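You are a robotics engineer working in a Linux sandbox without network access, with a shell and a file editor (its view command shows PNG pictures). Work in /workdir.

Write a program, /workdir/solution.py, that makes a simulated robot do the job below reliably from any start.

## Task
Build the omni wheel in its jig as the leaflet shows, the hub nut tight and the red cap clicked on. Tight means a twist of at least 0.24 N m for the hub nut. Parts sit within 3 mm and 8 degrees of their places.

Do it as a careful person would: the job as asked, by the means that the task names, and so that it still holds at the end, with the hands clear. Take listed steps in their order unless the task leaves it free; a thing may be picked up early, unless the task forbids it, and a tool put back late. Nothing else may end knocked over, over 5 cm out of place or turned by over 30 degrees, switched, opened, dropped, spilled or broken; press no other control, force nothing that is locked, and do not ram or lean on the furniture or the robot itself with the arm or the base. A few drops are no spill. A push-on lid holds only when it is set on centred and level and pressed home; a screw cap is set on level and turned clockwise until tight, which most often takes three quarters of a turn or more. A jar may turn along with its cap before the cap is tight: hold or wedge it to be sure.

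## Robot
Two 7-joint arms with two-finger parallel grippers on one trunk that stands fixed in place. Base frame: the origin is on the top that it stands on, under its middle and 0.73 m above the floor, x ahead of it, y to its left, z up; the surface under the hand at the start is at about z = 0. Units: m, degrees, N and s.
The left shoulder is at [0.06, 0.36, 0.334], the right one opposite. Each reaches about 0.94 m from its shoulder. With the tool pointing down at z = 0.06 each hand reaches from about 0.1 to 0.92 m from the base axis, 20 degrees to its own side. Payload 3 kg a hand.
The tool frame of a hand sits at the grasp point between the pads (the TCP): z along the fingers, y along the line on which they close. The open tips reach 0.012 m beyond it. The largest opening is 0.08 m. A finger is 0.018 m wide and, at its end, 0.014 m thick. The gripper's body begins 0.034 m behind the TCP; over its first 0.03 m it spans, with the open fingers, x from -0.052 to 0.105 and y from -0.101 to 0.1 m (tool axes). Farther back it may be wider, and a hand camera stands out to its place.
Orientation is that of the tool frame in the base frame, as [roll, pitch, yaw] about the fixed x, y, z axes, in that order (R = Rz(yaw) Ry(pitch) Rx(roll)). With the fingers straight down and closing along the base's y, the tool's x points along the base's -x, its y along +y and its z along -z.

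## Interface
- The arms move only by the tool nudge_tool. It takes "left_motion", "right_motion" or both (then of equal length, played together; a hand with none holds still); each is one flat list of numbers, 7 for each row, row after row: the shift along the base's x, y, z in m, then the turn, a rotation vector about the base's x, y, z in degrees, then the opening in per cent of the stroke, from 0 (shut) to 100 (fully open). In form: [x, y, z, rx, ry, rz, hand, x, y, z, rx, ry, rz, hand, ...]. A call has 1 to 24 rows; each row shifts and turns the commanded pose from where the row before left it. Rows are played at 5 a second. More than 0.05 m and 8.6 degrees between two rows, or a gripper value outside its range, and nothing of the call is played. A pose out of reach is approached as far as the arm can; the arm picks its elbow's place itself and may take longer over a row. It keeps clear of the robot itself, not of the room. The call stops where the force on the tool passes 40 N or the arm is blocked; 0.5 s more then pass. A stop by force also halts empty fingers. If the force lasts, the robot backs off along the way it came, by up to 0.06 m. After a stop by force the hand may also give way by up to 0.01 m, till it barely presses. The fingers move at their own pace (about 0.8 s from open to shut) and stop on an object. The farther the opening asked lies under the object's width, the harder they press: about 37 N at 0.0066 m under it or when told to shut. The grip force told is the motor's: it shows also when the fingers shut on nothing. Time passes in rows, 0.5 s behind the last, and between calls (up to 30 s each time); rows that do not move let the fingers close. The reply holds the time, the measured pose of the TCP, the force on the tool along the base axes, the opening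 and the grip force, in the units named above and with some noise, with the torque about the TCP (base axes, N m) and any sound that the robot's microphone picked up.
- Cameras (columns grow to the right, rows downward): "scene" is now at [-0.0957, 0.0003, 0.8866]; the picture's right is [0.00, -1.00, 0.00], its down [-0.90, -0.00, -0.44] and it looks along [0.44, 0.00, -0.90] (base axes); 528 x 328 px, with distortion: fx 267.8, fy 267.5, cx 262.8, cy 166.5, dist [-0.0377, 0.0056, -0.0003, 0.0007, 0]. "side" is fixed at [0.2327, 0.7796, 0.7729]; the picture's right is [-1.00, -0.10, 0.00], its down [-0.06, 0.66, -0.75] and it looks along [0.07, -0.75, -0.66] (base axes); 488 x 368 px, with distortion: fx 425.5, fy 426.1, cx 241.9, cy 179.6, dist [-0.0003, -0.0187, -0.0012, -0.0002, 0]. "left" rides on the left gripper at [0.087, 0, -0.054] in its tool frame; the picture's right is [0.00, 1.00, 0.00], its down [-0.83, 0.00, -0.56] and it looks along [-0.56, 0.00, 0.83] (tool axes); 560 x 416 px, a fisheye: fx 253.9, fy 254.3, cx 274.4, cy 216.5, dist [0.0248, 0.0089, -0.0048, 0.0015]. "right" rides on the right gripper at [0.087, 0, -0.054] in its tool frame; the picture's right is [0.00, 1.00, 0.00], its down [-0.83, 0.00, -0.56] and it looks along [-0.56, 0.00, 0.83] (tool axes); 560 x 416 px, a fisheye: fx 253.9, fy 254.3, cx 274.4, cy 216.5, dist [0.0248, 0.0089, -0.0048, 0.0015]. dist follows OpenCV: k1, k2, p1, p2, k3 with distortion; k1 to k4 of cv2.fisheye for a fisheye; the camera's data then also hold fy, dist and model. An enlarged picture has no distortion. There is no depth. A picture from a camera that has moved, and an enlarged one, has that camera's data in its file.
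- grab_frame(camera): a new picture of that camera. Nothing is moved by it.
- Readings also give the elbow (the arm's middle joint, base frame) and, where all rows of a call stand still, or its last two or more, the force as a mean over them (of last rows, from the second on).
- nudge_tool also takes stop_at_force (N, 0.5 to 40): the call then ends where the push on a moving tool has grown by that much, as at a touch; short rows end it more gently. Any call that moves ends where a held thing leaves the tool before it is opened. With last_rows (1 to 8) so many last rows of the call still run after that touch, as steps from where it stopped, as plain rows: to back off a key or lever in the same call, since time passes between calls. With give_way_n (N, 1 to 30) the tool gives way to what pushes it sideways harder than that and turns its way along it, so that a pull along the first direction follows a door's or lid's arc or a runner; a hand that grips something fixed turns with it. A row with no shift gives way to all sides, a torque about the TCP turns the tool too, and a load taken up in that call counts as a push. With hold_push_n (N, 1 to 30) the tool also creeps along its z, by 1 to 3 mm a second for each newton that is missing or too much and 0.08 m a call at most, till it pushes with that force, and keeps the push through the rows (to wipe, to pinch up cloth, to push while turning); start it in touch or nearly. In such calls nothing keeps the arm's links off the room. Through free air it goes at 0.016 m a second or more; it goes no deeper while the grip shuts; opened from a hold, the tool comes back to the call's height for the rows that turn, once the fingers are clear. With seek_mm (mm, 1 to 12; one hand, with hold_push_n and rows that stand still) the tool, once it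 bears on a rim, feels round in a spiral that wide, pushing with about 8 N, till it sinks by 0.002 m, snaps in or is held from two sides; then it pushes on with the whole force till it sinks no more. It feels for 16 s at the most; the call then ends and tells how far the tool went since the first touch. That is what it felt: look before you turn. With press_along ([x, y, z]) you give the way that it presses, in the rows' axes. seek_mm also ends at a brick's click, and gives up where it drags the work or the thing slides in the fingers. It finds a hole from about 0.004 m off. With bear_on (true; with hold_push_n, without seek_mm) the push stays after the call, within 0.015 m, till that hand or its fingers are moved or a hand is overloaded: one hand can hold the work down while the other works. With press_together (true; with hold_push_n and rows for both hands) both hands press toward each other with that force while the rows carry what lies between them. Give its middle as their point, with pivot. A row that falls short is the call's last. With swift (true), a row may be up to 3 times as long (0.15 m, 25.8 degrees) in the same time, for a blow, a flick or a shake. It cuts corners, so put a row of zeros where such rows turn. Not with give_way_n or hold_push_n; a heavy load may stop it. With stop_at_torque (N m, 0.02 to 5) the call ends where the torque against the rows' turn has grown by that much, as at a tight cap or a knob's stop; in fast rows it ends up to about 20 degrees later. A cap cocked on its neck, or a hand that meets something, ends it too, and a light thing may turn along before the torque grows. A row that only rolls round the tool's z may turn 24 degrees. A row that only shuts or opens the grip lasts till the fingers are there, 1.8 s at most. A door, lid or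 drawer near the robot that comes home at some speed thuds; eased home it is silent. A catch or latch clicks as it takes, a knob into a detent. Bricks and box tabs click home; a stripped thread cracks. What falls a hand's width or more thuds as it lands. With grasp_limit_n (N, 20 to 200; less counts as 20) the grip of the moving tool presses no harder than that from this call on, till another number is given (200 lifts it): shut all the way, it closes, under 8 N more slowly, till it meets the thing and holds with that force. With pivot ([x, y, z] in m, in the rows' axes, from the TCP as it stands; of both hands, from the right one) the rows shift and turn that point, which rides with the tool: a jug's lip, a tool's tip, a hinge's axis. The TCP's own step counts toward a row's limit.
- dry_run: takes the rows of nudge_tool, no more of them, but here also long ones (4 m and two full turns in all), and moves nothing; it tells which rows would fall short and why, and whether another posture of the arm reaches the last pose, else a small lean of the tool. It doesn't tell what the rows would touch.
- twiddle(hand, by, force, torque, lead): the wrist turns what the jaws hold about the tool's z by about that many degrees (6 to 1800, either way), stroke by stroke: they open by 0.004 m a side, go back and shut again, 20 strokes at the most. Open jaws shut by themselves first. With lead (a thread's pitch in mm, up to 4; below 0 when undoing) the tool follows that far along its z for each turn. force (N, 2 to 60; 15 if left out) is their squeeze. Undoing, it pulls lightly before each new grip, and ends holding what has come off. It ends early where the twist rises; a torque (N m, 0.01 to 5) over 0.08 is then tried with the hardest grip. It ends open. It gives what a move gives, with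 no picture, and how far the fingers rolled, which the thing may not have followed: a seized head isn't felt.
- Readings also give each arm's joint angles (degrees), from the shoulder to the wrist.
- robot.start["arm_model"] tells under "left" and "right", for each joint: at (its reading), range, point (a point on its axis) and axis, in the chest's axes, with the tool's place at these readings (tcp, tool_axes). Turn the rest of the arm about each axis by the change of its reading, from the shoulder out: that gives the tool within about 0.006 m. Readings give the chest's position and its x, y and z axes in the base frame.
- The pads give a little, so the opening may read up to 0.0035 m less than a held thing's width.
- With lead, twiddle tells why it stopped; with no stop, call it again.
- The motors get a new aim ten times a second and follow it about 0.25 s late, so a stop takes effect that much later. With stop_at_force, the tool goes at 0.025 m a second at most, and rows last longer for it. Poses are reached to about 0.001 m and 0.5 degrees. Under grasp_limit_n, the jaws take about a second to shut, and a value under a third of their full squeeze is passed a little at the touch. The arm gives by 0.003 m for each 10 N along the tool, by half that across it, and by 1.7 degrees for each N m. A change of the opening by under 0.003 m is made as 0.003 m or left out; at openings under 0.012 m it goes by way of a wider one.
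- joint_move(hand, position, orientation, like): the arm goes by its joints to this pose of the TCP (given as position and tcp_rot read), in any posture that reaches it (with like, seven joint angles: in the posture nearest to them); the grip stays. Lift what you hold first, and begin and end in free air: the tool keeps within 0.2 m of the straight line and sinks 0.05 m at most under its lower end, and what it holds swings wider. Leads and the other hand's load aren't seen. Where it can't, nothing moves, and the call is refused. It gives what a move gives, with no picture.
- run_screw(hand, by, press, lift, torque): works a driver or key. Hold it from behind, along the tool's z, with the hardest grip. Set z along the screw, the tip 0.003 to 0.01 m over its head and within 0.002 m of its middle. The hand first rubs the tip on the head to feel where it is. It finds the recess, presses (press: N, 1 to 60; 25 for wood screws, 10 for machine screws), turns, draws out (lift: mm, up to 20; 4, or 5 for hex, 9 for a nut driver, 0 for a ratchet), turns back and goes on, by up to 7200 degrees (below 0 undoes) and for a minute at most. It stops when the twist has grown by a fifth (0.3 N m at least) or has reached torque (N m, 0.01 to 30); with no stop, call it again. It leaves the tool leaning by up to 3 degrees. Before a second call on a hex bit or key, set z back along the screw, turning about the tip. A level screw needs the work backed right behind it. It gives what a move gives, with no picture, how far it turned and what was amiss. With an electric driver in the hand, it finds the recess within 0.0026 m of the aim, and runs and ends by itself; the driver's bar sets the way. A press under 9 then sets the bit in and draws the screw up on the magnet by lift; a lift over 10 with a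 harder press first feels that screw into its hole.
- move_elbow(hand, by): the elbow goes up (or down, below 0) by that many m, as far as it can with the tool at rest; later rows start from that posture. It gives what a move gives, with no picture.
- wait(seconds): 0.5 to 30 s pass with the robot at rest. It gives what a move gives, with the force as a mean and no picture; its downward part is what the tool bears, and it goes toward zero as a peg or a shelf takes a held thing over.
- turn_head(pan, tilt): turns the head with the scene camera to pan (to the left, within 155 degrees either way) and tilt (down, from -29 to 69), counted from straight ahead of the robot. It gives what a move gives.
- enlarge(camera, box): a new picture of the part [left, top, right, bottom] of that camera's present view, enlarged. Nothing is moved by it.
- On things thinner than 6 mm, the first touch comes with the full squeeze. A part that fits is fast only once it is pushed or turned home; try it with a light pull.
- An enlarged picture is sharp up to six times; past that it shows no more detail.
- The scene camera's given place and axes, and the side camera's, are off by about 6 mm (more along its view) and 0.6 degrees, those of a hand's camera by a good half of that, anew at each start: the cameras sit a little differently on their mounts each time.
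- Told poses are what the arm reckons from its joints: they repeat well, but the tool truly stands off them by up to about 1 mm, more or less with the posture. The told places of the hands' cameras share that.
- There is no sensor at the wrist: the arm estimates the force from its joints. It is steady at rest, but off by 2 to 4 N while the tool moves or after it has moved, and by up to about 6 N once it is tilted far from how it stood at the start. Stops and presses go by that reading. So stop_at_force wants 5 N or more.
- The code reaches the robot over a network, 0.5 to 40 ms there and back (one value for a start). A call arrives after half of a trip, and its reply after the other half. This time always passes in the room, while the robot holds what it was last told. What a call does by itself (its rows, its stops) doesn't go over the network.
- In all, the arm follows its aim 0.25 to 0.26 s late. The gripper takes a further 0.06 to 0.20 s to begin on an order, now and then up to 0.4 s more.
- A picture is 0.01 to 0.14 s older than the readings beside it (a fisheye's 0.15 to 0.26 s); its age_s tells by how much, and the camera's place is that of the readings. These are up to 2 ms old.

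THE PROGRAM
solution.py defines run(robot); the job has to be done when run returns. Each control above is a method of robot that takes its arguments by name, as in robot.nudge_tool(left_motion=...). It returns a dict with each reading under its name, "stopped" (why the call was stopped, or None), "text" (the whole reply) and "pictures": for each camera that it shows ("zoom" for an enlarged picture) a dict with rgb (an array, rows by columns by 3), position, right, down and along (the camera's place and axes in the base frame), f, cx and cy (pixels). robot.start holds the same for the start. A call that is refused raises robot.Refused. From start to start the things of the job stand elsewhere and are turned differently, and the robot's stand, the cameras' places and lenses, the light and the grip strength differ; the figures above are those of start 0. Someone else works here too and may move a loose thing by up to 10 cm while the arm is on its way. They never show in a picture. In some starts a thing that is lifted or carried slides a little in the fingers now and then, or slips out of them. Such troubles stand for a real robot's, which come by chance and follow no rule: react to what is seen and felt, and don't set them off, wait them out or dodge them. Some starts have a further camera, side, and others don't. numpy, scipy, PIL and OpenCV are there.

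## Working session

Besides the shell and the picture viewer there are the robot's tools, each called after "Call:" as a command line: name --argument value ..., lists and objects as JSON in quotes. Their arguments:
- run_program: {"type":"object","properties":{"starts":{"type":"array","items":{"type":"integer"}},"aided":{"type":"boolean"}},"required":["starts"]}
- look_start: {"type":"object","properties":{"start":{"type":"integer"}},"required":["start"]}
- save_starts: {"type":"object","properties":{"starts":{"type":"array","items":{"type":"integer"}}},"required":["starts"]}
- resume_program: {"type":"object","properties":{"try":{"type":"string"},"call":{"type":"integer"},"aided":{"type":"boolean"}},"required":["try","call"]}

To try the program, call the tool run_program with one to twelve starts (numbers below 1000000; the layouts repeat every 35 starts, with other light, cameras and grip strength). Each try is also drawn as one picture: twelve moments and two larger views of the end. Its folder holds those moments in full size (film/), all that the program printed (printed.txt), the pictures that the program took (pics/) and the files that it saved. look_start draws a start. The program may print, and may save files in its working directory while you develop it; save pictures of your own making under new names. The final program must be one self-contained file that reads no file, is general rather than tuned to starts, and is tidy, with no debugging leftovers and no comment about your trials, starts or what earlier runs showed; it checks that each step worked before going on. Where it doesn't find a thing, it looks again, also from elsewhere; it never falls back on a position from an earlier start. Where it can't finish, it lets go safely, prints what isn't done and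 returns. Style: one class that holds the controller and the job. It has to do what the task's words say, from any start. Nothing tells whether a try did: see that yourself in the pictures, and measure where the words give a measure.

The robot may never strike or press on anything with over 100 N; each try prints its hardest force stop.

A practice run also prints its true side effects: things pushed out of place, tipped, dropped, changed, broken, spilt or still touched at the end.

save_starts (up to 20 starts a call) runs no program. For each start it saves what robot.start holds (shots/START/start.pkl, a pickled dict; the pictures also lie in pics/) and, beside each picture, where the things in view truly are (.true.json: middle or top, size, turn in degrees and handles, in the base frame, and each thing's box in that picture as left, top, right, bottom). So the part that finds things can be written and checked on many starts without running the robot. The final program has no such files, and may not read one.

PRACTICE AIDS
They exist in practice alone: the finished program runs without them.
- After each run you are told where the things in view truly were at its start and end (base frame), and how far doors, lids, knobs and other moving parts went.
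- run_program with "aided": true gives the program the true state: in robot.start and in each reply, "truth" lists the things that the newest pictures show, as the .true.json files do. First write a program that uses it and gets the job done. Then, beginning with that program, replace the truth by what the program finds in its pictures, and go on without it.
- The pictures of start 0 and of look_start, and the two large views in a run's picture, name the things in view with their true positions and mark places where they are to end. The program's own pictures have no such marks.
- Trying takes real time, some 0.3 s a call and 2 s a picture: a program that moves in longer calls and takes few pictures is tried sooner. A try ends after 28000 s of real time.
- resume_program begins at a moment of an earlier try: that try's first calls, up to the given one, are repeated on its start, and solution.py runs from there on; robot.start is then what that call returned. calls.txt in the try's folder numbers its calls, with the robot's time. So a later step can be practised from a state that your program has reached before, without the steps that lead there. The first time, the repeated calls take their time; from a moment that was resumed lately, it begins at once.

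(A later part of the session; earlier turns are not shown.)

```bash
cd /workdir && cat src/a_geom.py src/b_shapes.py
```

```text
"""Builds the omni wheel of the leaflet in its jig.

Lengths are in metres and angles in degrees, except that shapes are drawn in millimetres.
A pose is a 4 x 4 matrix; a twist is a shift and a rotation vector (in radians) in one array.
"""
import itertools
from contextlib import suppress
from types import SimpleNamespace as Record

import cv2
import numpy as np
from scipy.optimize import least_squares
from scipy.sparse.csgraph import dijkstra
from scipy.spatial.transform import Rotation

MM = 0.001
DEG = np.pi / 180


# ------------------------------------------------------------------ poses

def spin(axis, degrees):
    """Rotation matrices about the x (0), y (1) or z (2) axis."""
    angle = np.radians(np.asarray(degrees, float))
    i, j = (axis + 1) % 3, (axis + 2) % 3
    out = np.zeros(angle.shape + (3, 3))
    out[..., axis, axis] = 1
    out[..., i, i] = out[..., j, j] = np.cos(angle)
    out[..., j, i] = np.sin(angle)
    out[..., i, j] = -np.sin(angle)
    return out


def pose(x=0.0, y=0.0, z=0.0, yaw=0.0, pitch=0.0, roll=0.0):
    return frame((x, y, z), spin(2, yaw) @ spin(1, pitch) @ spin(0, roll))


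def frame(origin, axes):
    out = np.eye(4)
    out[:3, :3], out[:3, 3] = axes, origin
    return out


def inverse(T):
    return frame(-T[:3, :3].T @ T[:3, 3], T[:3, :3].T)


def carry(T, points):
    return np.asarray(points) @ T[:3, :3].T + T[:3, 3]


def twisted(T, twist):
    """The pose T after a twist in its own axes."""
    return T @ frame(twist[:3], Rotation.from_rotvec(twist[3:]).as_matrix())


def twist_between(A, B):
    step = inverse(A) @ B
    return np.r_[step[:3, 3], Rotation.from_matrix(step[:3, :3]).as_rotvec()]


def raised(T, height):
    return pose(z=height) @ T


def yaw_of(T):
    return np.degrees(np.arctan2(T[1, 0], T[0, 0]))


def tilt_of(T):
    return np.degrees(np.arccos(np.clip(T[2, 2], -1, 1)))


def apart(A, B):
    """The distance between two poses as seen from above."""
    return np.hypot(*(A[:2, 3] - B[:2, 3]))


def spread(x=0.0, y=0.0, z=0.0, roll=0.0, pitch=0.0, yaw=0.0):
    """A size for each part of a twist, from millimetres and degrees."""
    return np.array([x * MM, y * MM, z * MM, roll * DEG, pitch * DEG, yaw * DEG])


def unit(vectors):
    return vectors / (np.linalg.norm(vectors, axis=-1, keepdims=True) + 1e-12)


# ------------------------------------------------------------------ shapes, in millimetres

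def line(a, b, pitch=2.0):
    """Edge samples: rows of a point and the edge's direction there."""
    a, b = np.array(a, float), np.array(b, float)
    count = max(2, int(np.linalg.norm(b - a) / pitch))
    points = a + (np.arange(count)[:, None] + 1) / (count + 1) * (b - a)
    return np.hstack([points, np.tile(unit(b - a), (count, 1))])


def arc(radius, z, pitch=2.0, first=0, last=360, x=0, y=0):
    count = max(8, int(radius * (last - first) * DEG / pitch))
    angle = np.radians(first + (np.arange(count) + 0.5) / count * (last - first))
    c, s = np.cos(angle), np.sin(angle)
    return np.stack([x + radius * c, y + radius * s, z + 0 * c, -s, c, 0 * c], 1)


def moved(edges, T):
    return np.hstack([carry(T, edges[:, :3] * MM) / MM, edges[:, 3:] @ T[:3, :3].T])


def fourfold(*edges):
    return np.vstack([moved(np.vstack(edges), pose(yaw=90 * k)) for k in range(4)])


def square(half, z, pitch=2.0):
    return fourfold(line((half, -half, z), (half, half, z), pitch))


def contour(heights, radii, eye):
    """The two sides of a round body about z, as the eye sees them."""
    radii = radii + 0 * heights
    slope = np.gradient(radii, heights)
    cosine = (radii + slope * (eye[2] - heights)) / max(np.hypot(eye[0], eye[1]), 1e-6)
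    sides = []
    for sign in (1, -1):
        angle = np.arctan2(eye[1], eye[0]) + sign * np.arccos(np.clip(cosine, -1, 1))
        points = np.stack([radii * np.cos(angle), radii * np.sin(angle), heights], 1)
        sides.append(np.hstack([points, unit(np.gradient(points, axis=0))])[np.abs(cosine) < 1])
    return np.vstack(sides)


def outside(*excess):
    """The signed distance from a body, given by how far a point lies beyond each of its bounds."""
    return np.sqrt(sum(np.maximum(e, 0) ** 2 for e in excess)) + np.minimum(np.max(excess, 0), 0)


def block(P, x, y, low, high):
    return outside(np.abs(P[..., 0]) - x, np.abs(P[..., 1]) - y, np.maximum(low - P[..., 2], P[..., 2] - high))


def drum(P, radius, low, high):
    return outside(np.hypot(P[..., 0], P[..., 1]) - radius, np.maximum(low - P[..., 2], P[..., 2] - high))


def make_shape(edges, solid, rounds=(), period=90, front=None):
    """A rigid body: its sharp edges, its signed distance, its round sides (heights, radii, pose),
    the turn about z after which it looks the same (0 for a round one) and the side to see it from."""
    edges = np.vstack(edges)
    points = edges[:, :3] * MM
    middle = (points.min(0) + points.max(0)) / 2
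    return Record(edges=edges, points=points, rounds=rounds, period=period, front=front, middle=middle,
                  radius=np.linalg.norm(points - middle, axis=1).max(),
                  distance=lambda P: solid(P / MM) * MM)


def joined(members, period):
    """One shape made of shapes at poses."""
    inward = [(shape, inverse(place)) for shape, place in members]
    return make_shape([moved(shape.edges, place) for shape, place in members],
                      lambda P: np.min([shape.distance(carry(T, P * MM)) for shape, T in inward], 0) / MM,
                      [(heights, radii, place @ T) for shape, place in members for heights, radii, T in shape.rounds],
                      period)


def hidden_by(shape, points, eye):
    """Which of the points the body hides from the eye."""
    ray, gone = unit(eye - points), np.full(len(points), 0.8 * MM)
    hidden, going = np.zeros(len(points), bool), np.arange(len(points))
    end = np.minimum(np.linalg.norm(eye - points, axis=1), ((shape.middle - points) * ray).sum(1) + shape.radius)
    while len(going):
        gap = shape.distance(points[going] + gone[going, None] * ray[going])
        hidden[going] = gap < -0.08 * MM
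        gone[going] += np.maximum(gap, 0.03 * shape.radius)
        going = going[~hidden[going] & (gone[going] < end[going])]
    return hidden


def outline(shape, eye, most=None):
    """The points and directions of the body's edges that the eye sees."""
    edges = np.vstack([shape.edges] + [moved(contour(heights, radii, carry(inverse(T), eye) / MM), T)
                                       for heights, radii, T in shape.rounds])
    edges = edges[::len(edges) // most + 1] if most else edges
    edges = edges[~hidden_by(shape, edges[:, :3] * MM, eye)]
    return edges[:, :3] * MM, edges[:, 3:]


def jig_shape():
    screws = fourfold(arc(3.8, 16.2, x=59.7, y=59.7))
    return make_shape([square(70, 15, 4), square(70, 0, 8), square(18.7, 15), screws],
                      lambda P: np.maximum(block(P, 70, 70, 0, 15), -block(P, 18.7, 18.7, 8, 20)))


def hub_shape():
    """A square foot, a square post and a threaded stud."""
    edges = [square(17.65, 9.3), square(18, 1), square(7.7, 79.7, 1), arc(4.15, 92.4, 1),
             fourfold(line((7.8, 7.8, 10), (7.8, 7.8, 79)))]
    return make_shape(
        edges, lambda P: np.min([block(P, 17.6, 17.6, 0, 9.3), block(P, 7.65, 7.65, 0, 79.7), drum(P, 4.15, 0, 92.4)], 0),
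        [(np.arange(82, 91.0), 4.9, pose())])


def plate_shape(hole_turn, is_cover):
    """A disc with four bays and a square hole: a carrier has slots for the axles, a cover has a boss."""
    thick, top = (10.5, 20.5) if is_cover else (15.5, 15.5)
    edges = [moved(square(8.33, top, 1.5), pose(yaw=hole_turn))]
    for z, pitch in ((thick, 2.0), (0.1, 4.0)):
        edges.append(fourfold(line((29.05, -20, z), (29.05, 20, z), pitch), arc(53, z, pitch, 23, 67),
                              *[line((29, y, z), (49, y, z), pitch) for y in (-20, 20)]))
    if is_cover:
        edges += [arc(15.9, top), arc(15.9, thick)]
    else:
        for y in (-1, 1):
            edges.append(fourfold(line((39.2, 25.3 * y, top), (44.8, 25.3 * y, top), 1.5),
                                  *[line((x, 20 * y, top), (x, 25.3 * y, top), 1.5) for x in (39.2, 44.8)]))
    hole_axes = spin(2, hole_turn)

    def solid(P):
        far, near = np.abs(P[..., :2]).max(-1), np.abs(P[..., :2]).min(-1)
        body = np.maximum(drum(P, 53, 0, thick), -outside(29 - far, near - 20))
        body = np.minimum(body, drum(P, 15.9, 0, top))
        return np.maximum(body, -block(P @ hole_axes, 8.4, 8.4, -50, 50))

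    return make_shape(edges, solid)


def roller_shape():
    """A barrel on an axle along y; its origin is its middle."""
    lying = pose(roll=-90)
    along = np.linspace(-18, 18, 25)

    def girth(y):
        return 12 - 3.5 * (y / 19.3) ** 2

    def solid(P):
        r, y = np.hypot(P[..., 0], P[..., 2]), np.abs(P[..., 1])
        return np.minimum(outside(r + 0.1 - girth(np.minimum(y, 19.3)), y - 19.2), outside(r - 2.4, y - 24.1))

    ends = [moved(arc(r, sign * y, 1.5), lying) for r, y in ((8.45, 19.2), (2.5, 24.1)) for sign in (1, -1)]
    axle = [(sign * np.arange(20.5, 24), 2.5, lying) for sign in (1, -1)]
    return make_shape(ends, solid, [(along, girth(along), lying)] + axle, period=180)


def nut_shape():
    """A knurled nut with a knob for the cap."""
    return make_shape([arc(17.4, 13), arc(17.7, 0.2), arc(7, 21, 1.5), arc(8, 20, 1.5)],
                      lambda P: np.minimum(drum(P, 17.4, 0, 13), drum(P, 8, 0, 20)),
                      [(np.arange(1, 13.0, 2), 17.8, pose()), (np.arange(14, 20.0, 1.5), 8.0, pose())], period=0)


def cap_shape():
    return make_shape([arc(12.95, 13.8, 1.5), arc(12.95, 0.1, 1.5)], lambda P: drum(P, 12.95, 0, 13.8),
                      [(np.arange(1, 13.0, 1.5), 13.0, pose())], period=0)


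def rack_shape():
    """The rollers' holder: two pairs of rails along x on a board."""
    rails = [(sign * near, sign * (near + 5)) for near in (13, 58) for sign in (1, -1)]
    edges = [line((-99.5, y, 22), (99.5, y, 22), 5) for rail in rails for y in rail]
    edges += [line((x, a, 22), (x, b, 22), 1.0) for a, b in rails for x in (-99.5, 99.5)]
    edges += [line((x, -58, 3), (x, 58, 3), 2) for x in (-99.5, 99.5)]

    def solid(P):
        folded = np.stack([P[..., 0], np.abs(np.abs(P[..., 1]) - 38) - 22.5, P[..., 2]], -1)
        return np.minimum(block(folded, 99.4, 2.4, 0, 21.9), block(P, 99.4, 65, 0, 2.9))

    return make_shape(edges, solid, period=180)


def leaflet_shape():
    """A board that leans back on its stand and faces -y, with the lines of its print."""
    face = spin(0, 60)

    def on_face(*corners):
        corners = [face @ (x, y, 0) + (0, -96.5, 1) for x, y in corners]
        return [line(a, b, 6) for a, b in zip(corners, corners[1:])]

    edges = on_face((-209, 0), (209, 0), (209, 304), (-209, 304), (-209, 0))
    for x in np.linspace(-200.5, 200.5, 5):
        edges += on_face((x, 10), (x, 274))
    for y in np.linspace(10, 274, 4):
        edges += on_face((-200, y), (200, y))
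    edges += on_face((116, 13), (184, 13), (184, 83), (116, 83), (116, 13))
    edges += on_face((-168, 263), (-106, 242), (-131, 199), (-196, 218), (-168, 263))
    return make_shape(edges, lambda P: np.maximum(block(P, 210, 96.5, 0, 265), (P + (0, 96.5, 0)) @ face[:, 2]),
                      period=360, front=np.array([0, -1, 0]))


def fingers_shape(gap):
    """The two fingers in the tool's frame, as something that blocks the view."""
    half = gap / 2 / MM

    def solid(P):
        y = np.abs(P[..., 1]) - half
        return outside(np.abs(P[..., 0]) - 10, np.maximum(-y, y - 17 + 0.25 * P[..., 2]), np.abs(P[..., 2] + 14) - 26)

    return make_shape([square(half + 25, z, 20) for z in (12, -40)], solid)
```

```bash
cd /workdir && cat src/c_vision.py
```

```text
# ------------------------------------------------------------------ pictures

def told_camera(data):
    axes = Rotation.from_matrix(np.stack([data[k] for k in ("right", "down", "along")], 1))
    return frame(data["position"], axes.as_matrix())


def make_view(lens, camera):
    """A camera at a pose; the lens is the data that comes with its pictures."""
    return Record(lens=lens, camera=camera, size=np.array(lens["rgb"].shape[1::-1]))


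def make_picture(lens, camera, grain=None):
    """A view with its picture. Its maps tell for eight directions how clearly an edge runs that way."""
    picture = make_view(lens, camera)
    picture.smooth = cv2.GaussianBlur(lens["rgb"].astype(np.float32), (0, 0), 0.9)
    steps = np.linalg.norm(picture.smooth[::3, 2:] - picture.smooth[::3, :-2], axis=2)
    picture.grain = grain or max(float(np.median(np.append(steps[steps > 0], 0))) / 2, 0.3)
    gx, gy = (cv2.Sobel(picture.smooth, cv2.CV_32F, *order, scale=0.125) for order in ((1, 0), (0, 1)))
    xx, yy, xy = ((a * b).sum(2) for a, b in ((gx, gx), (gy, gy), (gx, gy)))
    angle, grid = np.arctan2(2 * xy, xx - yy) / 2, np.indices(xx.shape, np.float32)[::-1]
    crest = np.all([xx + yy >= cv2.remap(xx + yy, *(grid + [sign * np.cos(angle), sign * np.sin(angle)]), cv2.INTER_LINEAR)
                    for sign in (1, -1)], 0)
    xx, yy, xy = (cv2.GaussianBlur(one, (0, 0), 1.0) for one in (xx, yy, xy))
    scale = crest / (xx + yy + (2 * picture.grain) ** 2)
    picture.maps = [(255 * np.clip(((yy - xx) * np.cos(a) + 2 * xy * np.sin(a)) * scale, 0, 1) ** 2).astype(np.uint8)
                    for a in np.arange(8) * np.pi / 4]
    return picture


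def widened(maps, radius):
    brush = cv2.getStructuringElement(cv2.MORPH_ELLIPSE, (2 * int(radius) + 1,) * 2)
    return [cv2.dilate(one, brush) for one in maps]


def map_for(runs):
    """The edge map that each direction in a picture belongs to."""
    return np.rint(np.arctan2(-runs[:, 1], runs[:, 0]) * 8 / np.pi).astype(int) % 8


def project(view, points):
    local = carry(inverse(view.camera), points)
    x, y, z = local[..., 0], local[..., 1], local[..., 2]
    model, k = view.lens.get("model"), view.lens.get("dist")
    if model == "fisheye":
        r = np.hypot(x, y) + 1e-12
        t = np.arctan2(r, z)
        scale = t * (1 + t**2 * (k[0] + t**2 * (k[1] + t**2 * (k[2] + t**2 * k[3])))) / r
        x, y, seen = x * scale, y * scale, t < 1.08
    else:
        seen = z > 0.3 * np.hypot(x, y)
        x, y = x / np.where(seen, z, 1), y / np.where(seen, z, 1)
        if model == "radial":
            r2 = x * x + y * y
            scale = 1 + r2 * (k[0] + r2 * (k[1] + r2 * k[4]))
            x, y = (x * scale + 2 * k[2] * x * y + k[3] * (r2 + 2 * x * x),
                    y * scale + 2 * k[3] * x * y + k[2] * (r2 + 2 * y * y))
    f = view.lens["f"]
    pixels = np.stack([f * x + view.lens["cx"], view.lens.get("fy", f) * y + view.lens["cy"]], -1)
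    return np.where(seen[..., None], pixels, -1e4)


def shows(view, pixels, border=3):
    return ((pixels > border) & (pixels < view.size - 1 - border)).all(-1)


def sample(picture, pixels):
    """The colours at a two-dimensional array of pixels."""
    return cv2.remap(picture.smooth, pixels.astype(np.float32), None, cv2.INTER_CUBIC,
                     borderMode=cv2.BORDER_REPLICATE)


def edges_in(picture, shape, place, others=()):
    """The shape's visible edges in the picture: their pixels and directions, how they move with a
    twist of the shape, and the share of them that the other things leave to be seen."""
    eye = picture.camera[:3, 3]
    local, along = outline(shape, carry(inverse(place), eye))
    points = carry(place, local)
    pixels = project(picture, points)
    keep = shows(picture, pixels)
    for other, its_place in others:
        keep &= ~hidden_by(other, carry(inverse(its_place), points), carry(inverse(its_place), eye))
    local, along, points, pixels = local[keep], along[keep], points[keep], pixels[keep]
    flow = np.stack([project(picture, points + 1e-5 * axis) - pixels for axis in place[:3, :3].T], -1) / 1e-5
    tangent = unit(np.einsum("nij,nj->ni", flow, along))
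    motion = np.concatenate([flow, np.cross(local[:, None], flow)], 2)
    return pixels, tangent, motion, keep.sum() / max(len(keep), 1)


def colour_steps(picture, pixels, normal, reach):
    """The colour steps along each normal: offsets, and strengths from 0 (no step) to 1."""
    offsets = np.arange(-reach - 1.5, reach + 1.6, 0.5)
    tangent = np.stack([normal[:, 1], -normal[:, 0]], 1)
    across = pixels[:, None] + offsets[:, None] * normal[:, None]
    profile = sum(sample(picture, across + k * tangent[:, None]) for k in (-3, -1.5, 0, 1.5, 3)) / 5
    slope = np.linalg.norm(profile[:, 2:] - profile[:, :-2], axis=-1)
    before, here, after = slope[:, :-2], slope[:, 1:-1], slope[:, 2:]
    peak = (here > before) & (here >= after) & shows(picture, across[:, 2:-2])
    fine = np.where(peak, 0.25 * (after - before) / np.maximum(2 * here - before - after, 1e-6), 0)
    return offsets[2:-2] + fine, peak * here**2 / (here**2 + (3 * picture.grain) ** 2)


def search(picture, shape, place, span, others):
    """The best pose on a grid of twists within the span, from coarse to fine."""
    pixels, tangent, motion, _ = edges_in(picture, shape, place, others)
    free = np.flatnonzero(span)
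    if len(pixels) < 10 or not len(free):
        return place
    sway = np.sqrt((motion[..., free] ** 2).sum(1).mean(0)) * span[free]
    pitch = max(2.0, (np.prod(2 * np.maximum(sway, 2)) / 12000) ** (1 / len(free)))
    counts = np.ceil(sway / pitch).astype(int)
    grid = np.stack(np.meshgrid(*[np.linspace(-s, s, 2 * n + 1) for s, n in zip(span[free], counts)]), -1)
    grid = grid.reshape(-1, len(free))
    u, v = (np.clip(np.rint(pixels[:, k] + grid @ motion[:, k, free].T), 0, picture.size[k] - 1).astype(int)
            for k in (0, 1))
    window = np.s_[v.min():v.max() + 1, u.min():u.max() + 1]
    maps = np.array([cv2.GaussianBlur(one, (0, 0), pitch / 2)
                     for one in widened([one[window] for one in picture.maps], pitch / 2)])
    twist = np.zeros(6)
    twist[free] = grid[maps[map_for(tangent), v - v.min(), u - u.min()].sum(1).argmax()]
    place = twisted(place, twist)
    return search(picture, shape, place, span * 0.4, others) if sway.max() > 15 else place


def fit(picture, shape, prior, span, sigma=None, others=()):
    """Searches the span round the prior pose, then refines by robust least squares; sigma tells
    how far the pose may leave the prior. The score is the share of the visible edges that the
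    picture bears out."""
    place = search(picture, shape, prior, span, others)
    firmness = 1 / np.maximum(span if sigma is None else sigma, 1e-6) ** 2
    for widths in ((2.5, 2.0, 1.5), (1.3, 1.0, 0.8, 0.8)):
        pixels, tangent, motion, cover = edges_in(picture, shape, place, others)
        if len(pixels) < 10:
            return Record(pose=prior, information=np.zeros((6, 6)), score=0.0, cover=0.0)
        normal = np.stack([-tangent[:, 1], tangent[:, 0]], 1)
        jacobian = np.einsum("ni,nij->nj", normal, motion)
        offsets, strength = colour_steps(picture, pixels, normal, 3 * np.ceil(widths[0]))
        twist, rows = np.zeros(6), np.arange(len(pixels))
        for width in widths:
            weight = strength * np.exp(-0.5 * ((offsets - (jacobian @ twist)[:, None]) / width) ** 2)
            best = weight.argmax(1)
            weighted = jacobian.T * weight[rows, best] / 4
            information = weighted @ jacobian
            twist = np.linalg.solve(information + np.diag(firmness),
                                    weighted @ offsets[rows, best] + firmness * twist_between(place, prior))
        place = twisted(place, twist)
    return Record(pose=place, information=information, score=weight[rows, best].mean(), cover=cover)


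def colour_at(picture, shape, place):
    """The name of the colour that the picture shows within the shape, judged against the table's."""
    inner = shape.middle + (shape.points - shape.middle) * (0.7, 0.7, 1)
    own = np.median(sample(picture, project(picture, carry(place, inner))[None])[0], 0)
    red, green, blue = np.log((own.clip(0) + 4) / (picture.usual + 4))
    hues = {"black" if green < -0.5 else "grey": (0, 0), "blue": (-0.25, 0.4), "yellow": (0.1, -0.4), "red": (0.7, 0)}
    return min(hues, key=lambda name: np.hypot(hues[name][0] - red + green, hues[name][1] - blue + green))


def make_plan(pictures, low, high, pitch):
    """One picture of the table between two corners, as if taken straight down from the same place."""
    eye = pictures[0].camera[:3, 3]
    x, y = np.meshgrid(np.arange(low[0], high[0], pitch), np.arange(high[1], low[1], -pitch))
    ground = np.stack([x, y, 0 * x], -1)
    total, weights = np.zeros(ground.shape, np.float32), np.zeros(x.shape, np.float32)
    for picture in pictures:
        pixels = project(picture, ground).astype(np.float32)
        weight = np.clip(np.minimum(pixels, picture.size - 1 - pixels).min(-1), 0, 20).astype(np.float32)
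        total += weight[..., None] * cv2.remap(picture.lens["rgb"], pixels, None, cv2.INTER_LINEAR)
        weights += weight
    lens = {"rgb": total / np.maximum(weights, 1e-6)[..., None], "f": eye[2] / pitch,
            "cx": (eye[0] - low[0]) / pitch, "cy": (high[1] - eye[1]) / pitch}
    plan = make_picture(lens, frame(eye, spin(0, 180)), float(np.median([picture.grain for picture in pictures])))
    plan.open = cv2.erode((weights > 0).astype(np.uint8), np.ones((9, 9), np.uint8))
    plan.maps, plan.usual = [one * plan.open for one in plan.maps], np.median(plan.smooth[plan.open > 0], 0)
    return plan


def rule_out(plan, points):
    """Marks what the hull of these points hides as no place to look for things."""
    points = points[points[:, 2] < 0.85 * plan.camera[2, 3]]
    pixels = project(plan, points)
    pixels = pixels[pixels[:, 0] > -1e4]
    if len(pixels) > 2:
        cv2.fillConvexPoly(plan.open, cv2.convexHull(pixels.astype(np.int32)), 0)


def hunt(plan, shape, rest, low, high, count):
    """The likeliest poses of a shape in a plan view, between two corners; rest is its pose
    before it is turned about z and shifted."""
    eye, pitch = plan.camera[:3, 3], plan.camera[2, 3] / plan.lens["f"]
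    slack = np.clip(shape.radius / 20, 1.6 * pitch, 8 * MM)
    maps = np.array(widened(plan.maps, round(slack / pitch) + 1), np.int16)
    maps -= np.roll(maps, 4, axis=0) // 2
    sweep = np.linalg.norm((shape.points @ rest[:3, :3].T)[:, :2], axis=1).max()
    period = shape.period if abs(rest[2, 2]) > 0.99 else 360
    yaws = np.linspace(0, period, int(period * DEG * sweep / (2 * slack)) + 1, endpoint=False)
    xs, ys = (np.arange(a, b, 1.5 * slack) for a, b in zip(low, high))
    fewest = 0.4 * min(160, len(shape.edges))
    scores = np.zeros((len(yaws), len(ys), len(xs)), np.float32)
    blocks = [np.array_split(np.arange(len(v)), int(np.ptp(v) / (0.35 * eye[2])) + 1) for v in (ys, xs)]
    for (k, yaw), rows, columns in itertools.product(enumerate(yaws), *blocks):
        turned, middle = pose(yaw=yaw) @ rest, np.array([xs[columns].mean(), ys[rows].mean(), 0])
        own_eye = carry(inverse(turned), eye - middle)
        if shape.front is not None and shape.front @ unit(own_eye) < 0.05:
            continue
        points, along = outline(shape, own_eye, 160)
        points, along = carry(turned, points), along @ turned[:3, :3].T
        ways = map_for(project(plan, middle + points + MM * along) - project(plan, middle + points))
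        zoom = plan.lens["f"] / np.maximum(eye[2] - points[:, 2:], 0.05)
        u = np.rint(plan.lens["cx"] + zoom * (xs[columns] + points[:, :1] - eye[0])).astype(int)
        v = np.rint(plan.lens["cy"] - zoom * (ys[rows] + points[:, 1:2] - eye[1])).astype(int)
        u, v = np.clip(u, 0, plan.size[0] - 1), np.clip(v, 0, plan.size[1] - 1)
        total = sum(maps[way][np.ix_(b, a)].astype(np.float32) for way, a, b in zip(ways, u, v))
        scores[k, rows[0]:rows[-1] + 1, columns[0]:columns[-1] + 1] = total / max(len(ways), fewest) / 255
    spots = project(plan, np.stack(np.broadcast_arrays(xs, ys[:, None], rest[2, 3] + shape.middle[2]), -1))
    best = scores.max(0) * cv2.remap(plan.open, spots.astype(np.float32), None, cv2.INTER_NEAREST)
    span, found = np.array([2 * slack, 2 * slack, 0, 0, 0, 2 * slack / sweep * (period > 0)]), []
    while len(found) < count and best.max() > 0.1:
        row, column = np.unravel_index(best.argmax(), best.shape)
        place = pose(xs[column], ys[row], 0, yaws[scores[:, row, column].argmax()])
        seen = fit(plan, joined([(shape, rest)], period), place, span)
        found.append(Record(pose=seen.pose @ rest, score=(seen.score * seen.cover + best[row, column]) / 2))
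        best[np.hypot(xs - xs[column], ys[:, None] - ys[row]) < min(shape.radius, 0.03)] = 0
    return sorted(found, key=lambda seen: -seen.score)


def box_round(view, points, margin):
    """The part of a camera's view that shows these points with a margin, or None."""
    corners = np.array(list(itertools.product((-margin, margin), repeat=3)))
    pixels = project(view, (points[:, None] + corners).reshape(-1, 3))
    pixels = pixels[pixels[:, 0] > -1e4]
    if not len(pixels):
        return None
    low, high = np.clip(pixels.min(0), 0, view.size), np.clip(pixels.max(0), 0, view.size)
    return np.r_[low, high].astype(int) if (high - low).min() > 12 else None


def tiles_of(box, count):
    """Overlapping boxes that cover a box, count of them along each side."""
    size = (box[2:] - box[:2]) / count
    for corner in itertools.product(range(count), repeat=2):
        low = box[:2] + size * corner
        yield np.r_[np.maximum(low - 0.06 * size, box[:2]), np.minimum(low + 1.06 * size, box[2:])].astype(int)


def solve_mount(sightings, guess):
    """How a hand's camera is twisted on its mount and where the jig lies on the table, from
    sightings of the jig: the camera's told pose, the jig's pose in it, and the information."""
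    weights = [np.linalg.cholesky(np.linalg.inv(np.linalg.inv(information + np.eye(6))
                                                + np.diag(spread(0.2, 0.2, 0.2, 0.05, 0.05, 0.05) ** 2))).T
               for _, _, information in sightings]

    def errors(p):
        jig = pose(p[6], p[7], 0, p[8])
        return np.concatenate([p[:6] / spread(4, 4, 4, 0.4, 0.4, 0.4)] + [
            weight @ twist_between(twisted(camera, p[:6]) @ seen, jig)
            for weight, (camera, seen, _) in zip(weights, sightings)])

    p = least_squares(errors, np.r_[np.zeros(6), guess[:2, 3], yaw_of(guess)], x_scale="jac", loss="soft_l1").x
    print("   chi", np.abs(errors(p)[6:]).reshape(-1, 6).max(1).round(1), file=open("log.txt", "a"))  #DBG
    return p[:6], pose(p[6], p[7], 0, p[8])
```

```bash
cd /workdir && cat src/d_arm.py src/e_parts.py
```

```text
# ------------------------------------------------------------------ the arms

MIRROR = {"left": np.array([1, -1, 1.0]), "right": np.ones(3)}
SHOULDER = np.array([0.06, -0.36, 0.334])
UPPER_ARM = np.array([0.0825, 0, 0.316])
FOREARM = np.array([-0.0825, 0, 0.384])
WRIST = np.array([-0.088, 0, 0.207])
LOWEST = np.array([-164, -99, -164, 6, -164, -33, -209.0])
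HIGHEST = np.array([164, 99, 164, 174, 164, 179, 119.0])
PARKED = np.array([0, -45, 0, 125, 0, 100, 0.0])
DOWN = pose(pitch=180)

# Balls that fill each link, as x, y, z and radius from the joint before it.
UPPER_BALLS = np.array([(0, -0.07, 0, 0.06), (0, 0, 0, 0.06), (0, 0.07, 0, 0.06),
                        (0, 0, 0.07, 0.058), (0, 0, 0.14, 0.058), (0, 0, 0.21, 0.058)])
FOREARM_BALLS = np.array([(0, -0.055, 0, 0.058), (0, 0, 0, 0.058), (0, 0.055, 0, 0.058),
                          (-0.0825, 0, 0.08, 0.058), (-0.0825, 0, 0.14, 0.058), (-0.0825, 0, 0.2, 0.06),
                          (-0.0825, 0, 0.27, 0.065), (-0.0825, 0, 0.33, 0.065)])
WRIST_BALLS = np.array([(0, -0.07, 0, 0.05), (0, 0, 0, 0.052), (0, 0.07, 0, 0.05),
                        (-0.088, 0, -0.035, 0.046), (-0.088, 0, 0.02, 0.048), (-0.088, 0, 0.075, 0.048)])
RADII = np.concatenate([UPPER_BALLS, FOREARM_BALLS, WRIST_BALLS])[:, 3]
UPPER, OUTER, FAR = slice(0, 6), slice(6, None), slice(13, None)


def forward(hand, joints):
    """The tool's poses and the centres of the arm's balls for postures."""
    q, mirror = np.moveaxis(np.asarray(joints, float), -1, 0), MIRROR[hand]
    lifted = spin(2, q[0]) @ spin(1, q[1])
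    upper = lifted @ spin(2, q[2])
    fore = upper @ spin(1, q[3])
    last = fore @ spin(2, q[4]) @ spin(1, q[5])
    elbow = SHOULDER + upper @ UPPER_ARM
    wrist = elbow + fore @ FOREARM
    tool = np.zeros(q[0].shape + (4, 4))
    tool[..., :3, :3] = last @ spin(2, q[6]) * mirror * mirror[:, None]
    tool[..., :3, 3], tool[..., 3, 3] = (wrist + last @ WRIST) * mirror, 1
    balls = [origin[..., None, :] + local[:, :3] @ np.swapaxes(axes, -1, -2) for origin, axes, local in
             ((SHOULDER, lifted, UPPER_BALLS), (elbow, fore, FOREARM_BALLS), (wrist, last, WRIST_BALLS))]
    return tool, np.concatenate(balls, -2) * mirror


def solve_arm(hand, tool, q7):
    """The four postures that reach a pose for each angle of the last joint (NaN where there is none)."""
    mirror = MIRROR[hand]
    last = tool[:3, :3] * mirror * mirror[:, None] @ spin(2, -q7)
    reach = tool[:3, 3] * mirror - last @ WRIST - SHOULDER
    a, b = np.linalg.norm(UPPER_ARM), np.linalg.norm(FOREARM)
    bend = np.arctan2(UPPER_ARM[0], UPPER_ARM[2]) - np.arctan2(FOREARM[0], FOREARM[2])
    found = []
    with np.errstate(invalid="ignore"):
        q4 = np.degrees(np.arccos(((reach**2).sum(1) - a * a - b * b) / (2 * a * b)) + bend)
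        in_fore, in_last = UPPER_ARM @ spin(1, q4) + FOREARM, np.einsum("nji,nj->ni", last, reach)
        for flip in (1, -1):
            x = flip * np.sqrt(in_fore[:, 0] ** 2 - in_last[:, 1] ** 2)
            q5 = np.degrees(np.arctan2(-in_last[:, 1] / in_fore[:, 0], x / in_fore[:, 0]))
            q6 = (np.degrees(np.arctan2(x, in_fore[:, 2]) - np.arctan2(in_last[:, 0], in_last[:, 2])) + 90) % 360 - 90
            upper = last @ spin(1, -q6) @ spin(2, -q5) @ spin(1, -q4)
            for lean in (1, -1):
                q1 = np.degrees(np.arctan2(lean * upper[:, 1, 2], lean * upper[:, 0, 2]))
                q2 = lean * np.degrees(np.arccos(upper[:, 2, 2]))
                q3 = np.degrees(np.arctan2(lean * upper[:, 2, 1], -lean * upper[:, 2, 0]))
                found.append(np.stack([q1, q2, q3, q4, q5, q6, q7], 1))
    return np.array(found)


def postures(hand, tool):
    """The postures within the joints' ranges that reach a pose, among them those with the elbow upright."""
    pitch = 3.0
    q7 = np.arange(LOWEST[6], HIGHEST[6], pitch)
    swept = solve_arm(hand, tool, q7)
    aside = np.sin(swept[::2, :, 1] * DEG) * np.sin(swept[::2, :, 2] * DEG)
    flip, k = np.nonzero(aside[:, :-1] * aside[:, 1:] < 0)
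    upright = solve_arm(hand, tool, q7[k] + pitch * aside[flip, k] / (aside[flip, k] - aside[flip, k + 1]))
    found = np.concatenate([swept, upright], 1).reshape(-1, 7)
    return found[((found > LOWEST) & (found < HIGHEST)).all(1)]


def hand_balls():
    """Balls that fill the hand and its camera, in the tool's frame."""
    palm = [(0, y, z, r) for z, r, half in ((-54, 21, 80), (-78, 26, 74)) for y in np.linspace(-half, half, 9)]
    box = [(-40, y, z, 13) for y in (-11, 11) for z in (-55, -72)]
    camera = [(x, y, z, 11) for x, z in ((80, -46), (95, -56), (93, -76), (76, -66)) for y in (-6, 6)]
    strut = [(60, 0, -88, 12), (40, 0, -105, 14)]
    return np.array(palm + box + camera + strut) * MM


def finger_balls(gap):
    finger = ((-3, 7, 5, 7), (3, 7, 5, 7), (0, 8, -5, 9), (0, 12, -16, 11), (0, 15, -27, 12))
    return np.array([(x, side * (gap / 2 / MM + y), z, r) for side in (1, -1) for x, y, z, r in finger]) * MM


def from_segment(points, a, b):
    a, b = np.array(a), np.array(b)
    share = np.clip((points - a) @ (b - a) / ((b - a) @ (b - a)), 0, 1)
    return np.linalg.norm(points - a - share[..., None] * (b - a), axis=-1)


def from_trunk(points):
    """The distance from the robot's fixed parts: the arms' feet and columns, and the mast."""
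    x, y, z = points[..., 0], np.abs(points[..., 1]), points[..., 2]
    return np.min([outside(np.hypot(x - np.clip(x, -0.05, 0.063), y - 0.354) - 0.1, z - 0.15),
                   outside(np.hypot(x - 0.06, y - 0.36) - 0.069, z - 0.334),
                   outside(np.hypot(x, y) - 0.052, z - 0.06),
                   outside(np.abs(x + 0.02) - 0.09, y - 0.03, np.abs(z - 0.1) - 0.025),
                   from_segment(points, (0, 0, 0.1), (-0.1, 0, 0.9)) - 0.022], 0)


def between_balls(centres, radii, other_centres, other_radii):
    gaps = np.linalg.norm(centres[..., :, None, :] - other_centres[..., None, :, :], axis=-1)
    return (gaps - radii[:, None] - other_radii).min((-1, -2))


def awkwardness(joints):
    """How poor postures are: near a joint's end, the elbow swung aside, or the wrist turned over."""
    room = np.minimum(joints - LOWEST, HIGHEST - joints)
    return ((np.maximum(0, 1 - room / [25, 15, 25, 9, 12, 12, 25]) ** 2).sum(-1) * 6
            + (joints[..., 2] / 50) ** 2 + np.abs(joints[..., 4]) / 60 + (joints[..., 0] / 110) ** 4)
# ------------------------------------------------------------------ the parts and how to hold them

HANDS = ("left", "right")
STROKE = 80 * MM
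HOVER = 60 * MM
TABLE_LOW, TABLE_HIGH = np.array([-0.06, -0.62]), np.array([0.85, 0.7])
LEANS = (0, -20, 20, 32, 45, 56, 64)
TIGHT, TIGHT_ENOUGH = 0.38, 0.3  # N m: the twist to give the nut, and the least to make do with
METAL = ["grey", "black"]
NO_BELIEF = 0.3
ROLLERS = [f"roller {k + 1}" for k in range(8)]
SLOTS = [pose(x * MM, y * MM, 19.8 * MM) for y in (-38, 38) for x in (-78, -26, 26, 78)]


def make_grip(tips, width, opening, turn=0, lean=0, out=0):
    """A way to hold a part, with the fingertips at a height on it: the tool's pose in the
    part's frame, and the fingers' gap on the part and round it."""
    height = tips + 12 * np.cos(lean * DEG) + 9 * abs(np.sin(lean * DEG))
    return Record(pose=pose(yaw=turn) @ pose(out * MM, 0, height * MM) @ DOWN @ pose(pitch=lean),
                  width=width * MM, opening=opening * MM, cost=abs(lean) / 20)


def make_thing(name, shape, colours=(), least=0.55, **more):
    """Something on the table. Belief is the score of the sighting that its pose comes from; under
    least it is only a guess. Misses are places where it was looked for in vain."""
    return Record(name=name, shape=shape, colours=colours, least=least, belief=NO_BELIEF, misses=[], pose=None,
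                  slot=None, rests=[pose()], fixed=False, astray=False, **more)


def make_part(name, shape, colours, grips, movers, tops, hover, entry, let_go=0.0, least=0.58):
    """A part of the wheel. The grips are those to fit it with; the movers only fetch it from a tight
    corner; the tops are points to press it down by. Over its seat it is checked at the height hover,
    may first touch at entry, and is freed at let_go."""
    return make_thing(name, shape, colours, least, grips=grips, movers=movers, tops=np.array(tops) * MM,
                      hover=hover * MM, entry=entry * MM, let_go=let_go * MM)


def make_plate(colour, kind, height):
    """A carrier or a cover whose seat is at this height on the hub. The palm has to stay over the stud."""
    thick, tips, width, opening, least = (10.5, 11.5, 32, 52, 0.72) if kind == "cover" else (15.5, 3, 58, 74, 0.66)
    return make_part(f"{colour} {kind}", plate_shape(45 * (colour == "yellow"), kind == "cover"), [colour],
                     [make_grip(tips, width, opening)],
                     [make_grip(2, 41, 60, turn=45, lean=lean, out=48.8) for lean in LEANS],
                     list(itertools.product((-32, 32), (-32, 32), [thick])),
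                     hover=137 - height, entry=80 - height, let_go=max(0.0, 49.5 - tips - height), least=least)


def make_things():
    """All the things by name, in the order in which they are best told apart."""
    things = [make_thing("leaflet", leaflet_shape(), least=0.45), make_thing("jig", jig_shape()),
              make_thing("rack", rack_shape()),
              make_plate("blue", "cover", 25.5), make_plate("yellow", "cover", 61.5),
              make_plate("blue", "carrier", 10), make_plate("yellow", "carrier", 46),
              make_part("cap", cap_shape(), ["red"], [make_grip(3, 26, 46)],
                        [make_grip(2 + max(lean - 45, 0) / 3, 26, 44, lean=lean) for lean in LEANS],
                        [(0, 0, 13.8)], hover=40, entry=8),
              make_part("hub", hub_shape(), METAL, [make_grip(56, 16, 46, lean=lean) for lean in (0, -20, 20)],
                        [make_grip(50, 16, 40, lean=lean) for lean in (-35, 35, 50, 65)],
                        [(0, 0, 92.4)], hover=35, entry=8),
              make_part("nut", nut_shape(), METAL, [make_grip(2, 35, 56)],
                        [make_grip(2, 35, 52, lean=lean) for lean in LEANS]
                        + [make_grip(14, 16, 34, lean=lean) for lean in LEANS[-2:]], [(0, 0, 21)], hover=50, entry=10)]
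    for name, slot in zip(ROLLERS, SLOTS):
        things.append(make_part(name, roller_shape(), ["black"], [make_grip(3.5, 38.6, 48, lean=lean) for lean in LEANS],
                                [make_grip(-6, 24, 36, turn=90, lean=lean) for lean in LEANS],
                                [(0, 0, 12)], hover=80, entry=12))
        things[-1].slot, things[-1].rests = slot, [pose(z=12 * MM)]
    things = {thing.name: thing for thing in things}
    things["hub"].rests.append(pose(x=-0.04, z=19.2 * MM, pitch=98.1))
    return things


def make_steps():
    """The leaflet's steps in order: the parts that may serve, the thing that takes them, and their seat on it."""
    steps = [("hub", ["hub"], "jig", pose(z=8 * MM))]
    for colour, turn, height in (("blue", 0, 10), ("yellow", 45, 46)):
        carrier, cover = colour + " carrier", colour + " cover"
        steps.append((carrier, [carrier], "hub", pose(z=height * MM, yaw=turn)))
        steps += [(f"roller {k + 1} of the {carrier}", ROLLERS, carrier, pose(yaw=90 * k) @ pose(42 * MM, 0, 12.5 * MM))
                  for k in range(4)]
        steps.append((cover, [cover], carrier, pose(z=15.5 * MM)))
    steps += [("nut", ["nut"], "hub", pose(z=82 * MM)), ("cap", ["cap"], "nut", pose(z=13 * MM))]
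    return [Record(title=title, parts=parts, base=base, seat=seat) for title, parts, base, seat in steps]


def likenesses(shape, place):
    """The poses in which a shape fills the same room."""
    return [place @ pose(yaw=yaw) for yaw in range(0, 360, shape.period or 15)]


def nearest_likeness(shape, place, other):
    if not shape.period:
        return place @ pose(yaw=yaw_of(inverse(place) @ other))
    return min(likenesses(shape, place), key=lambda T: np.linalg.norm(twist_between(T, other)[3:]))


def is_within(A, B, limits):
    return (np.abs(twist_between(A, B)) <= limits).all()
```

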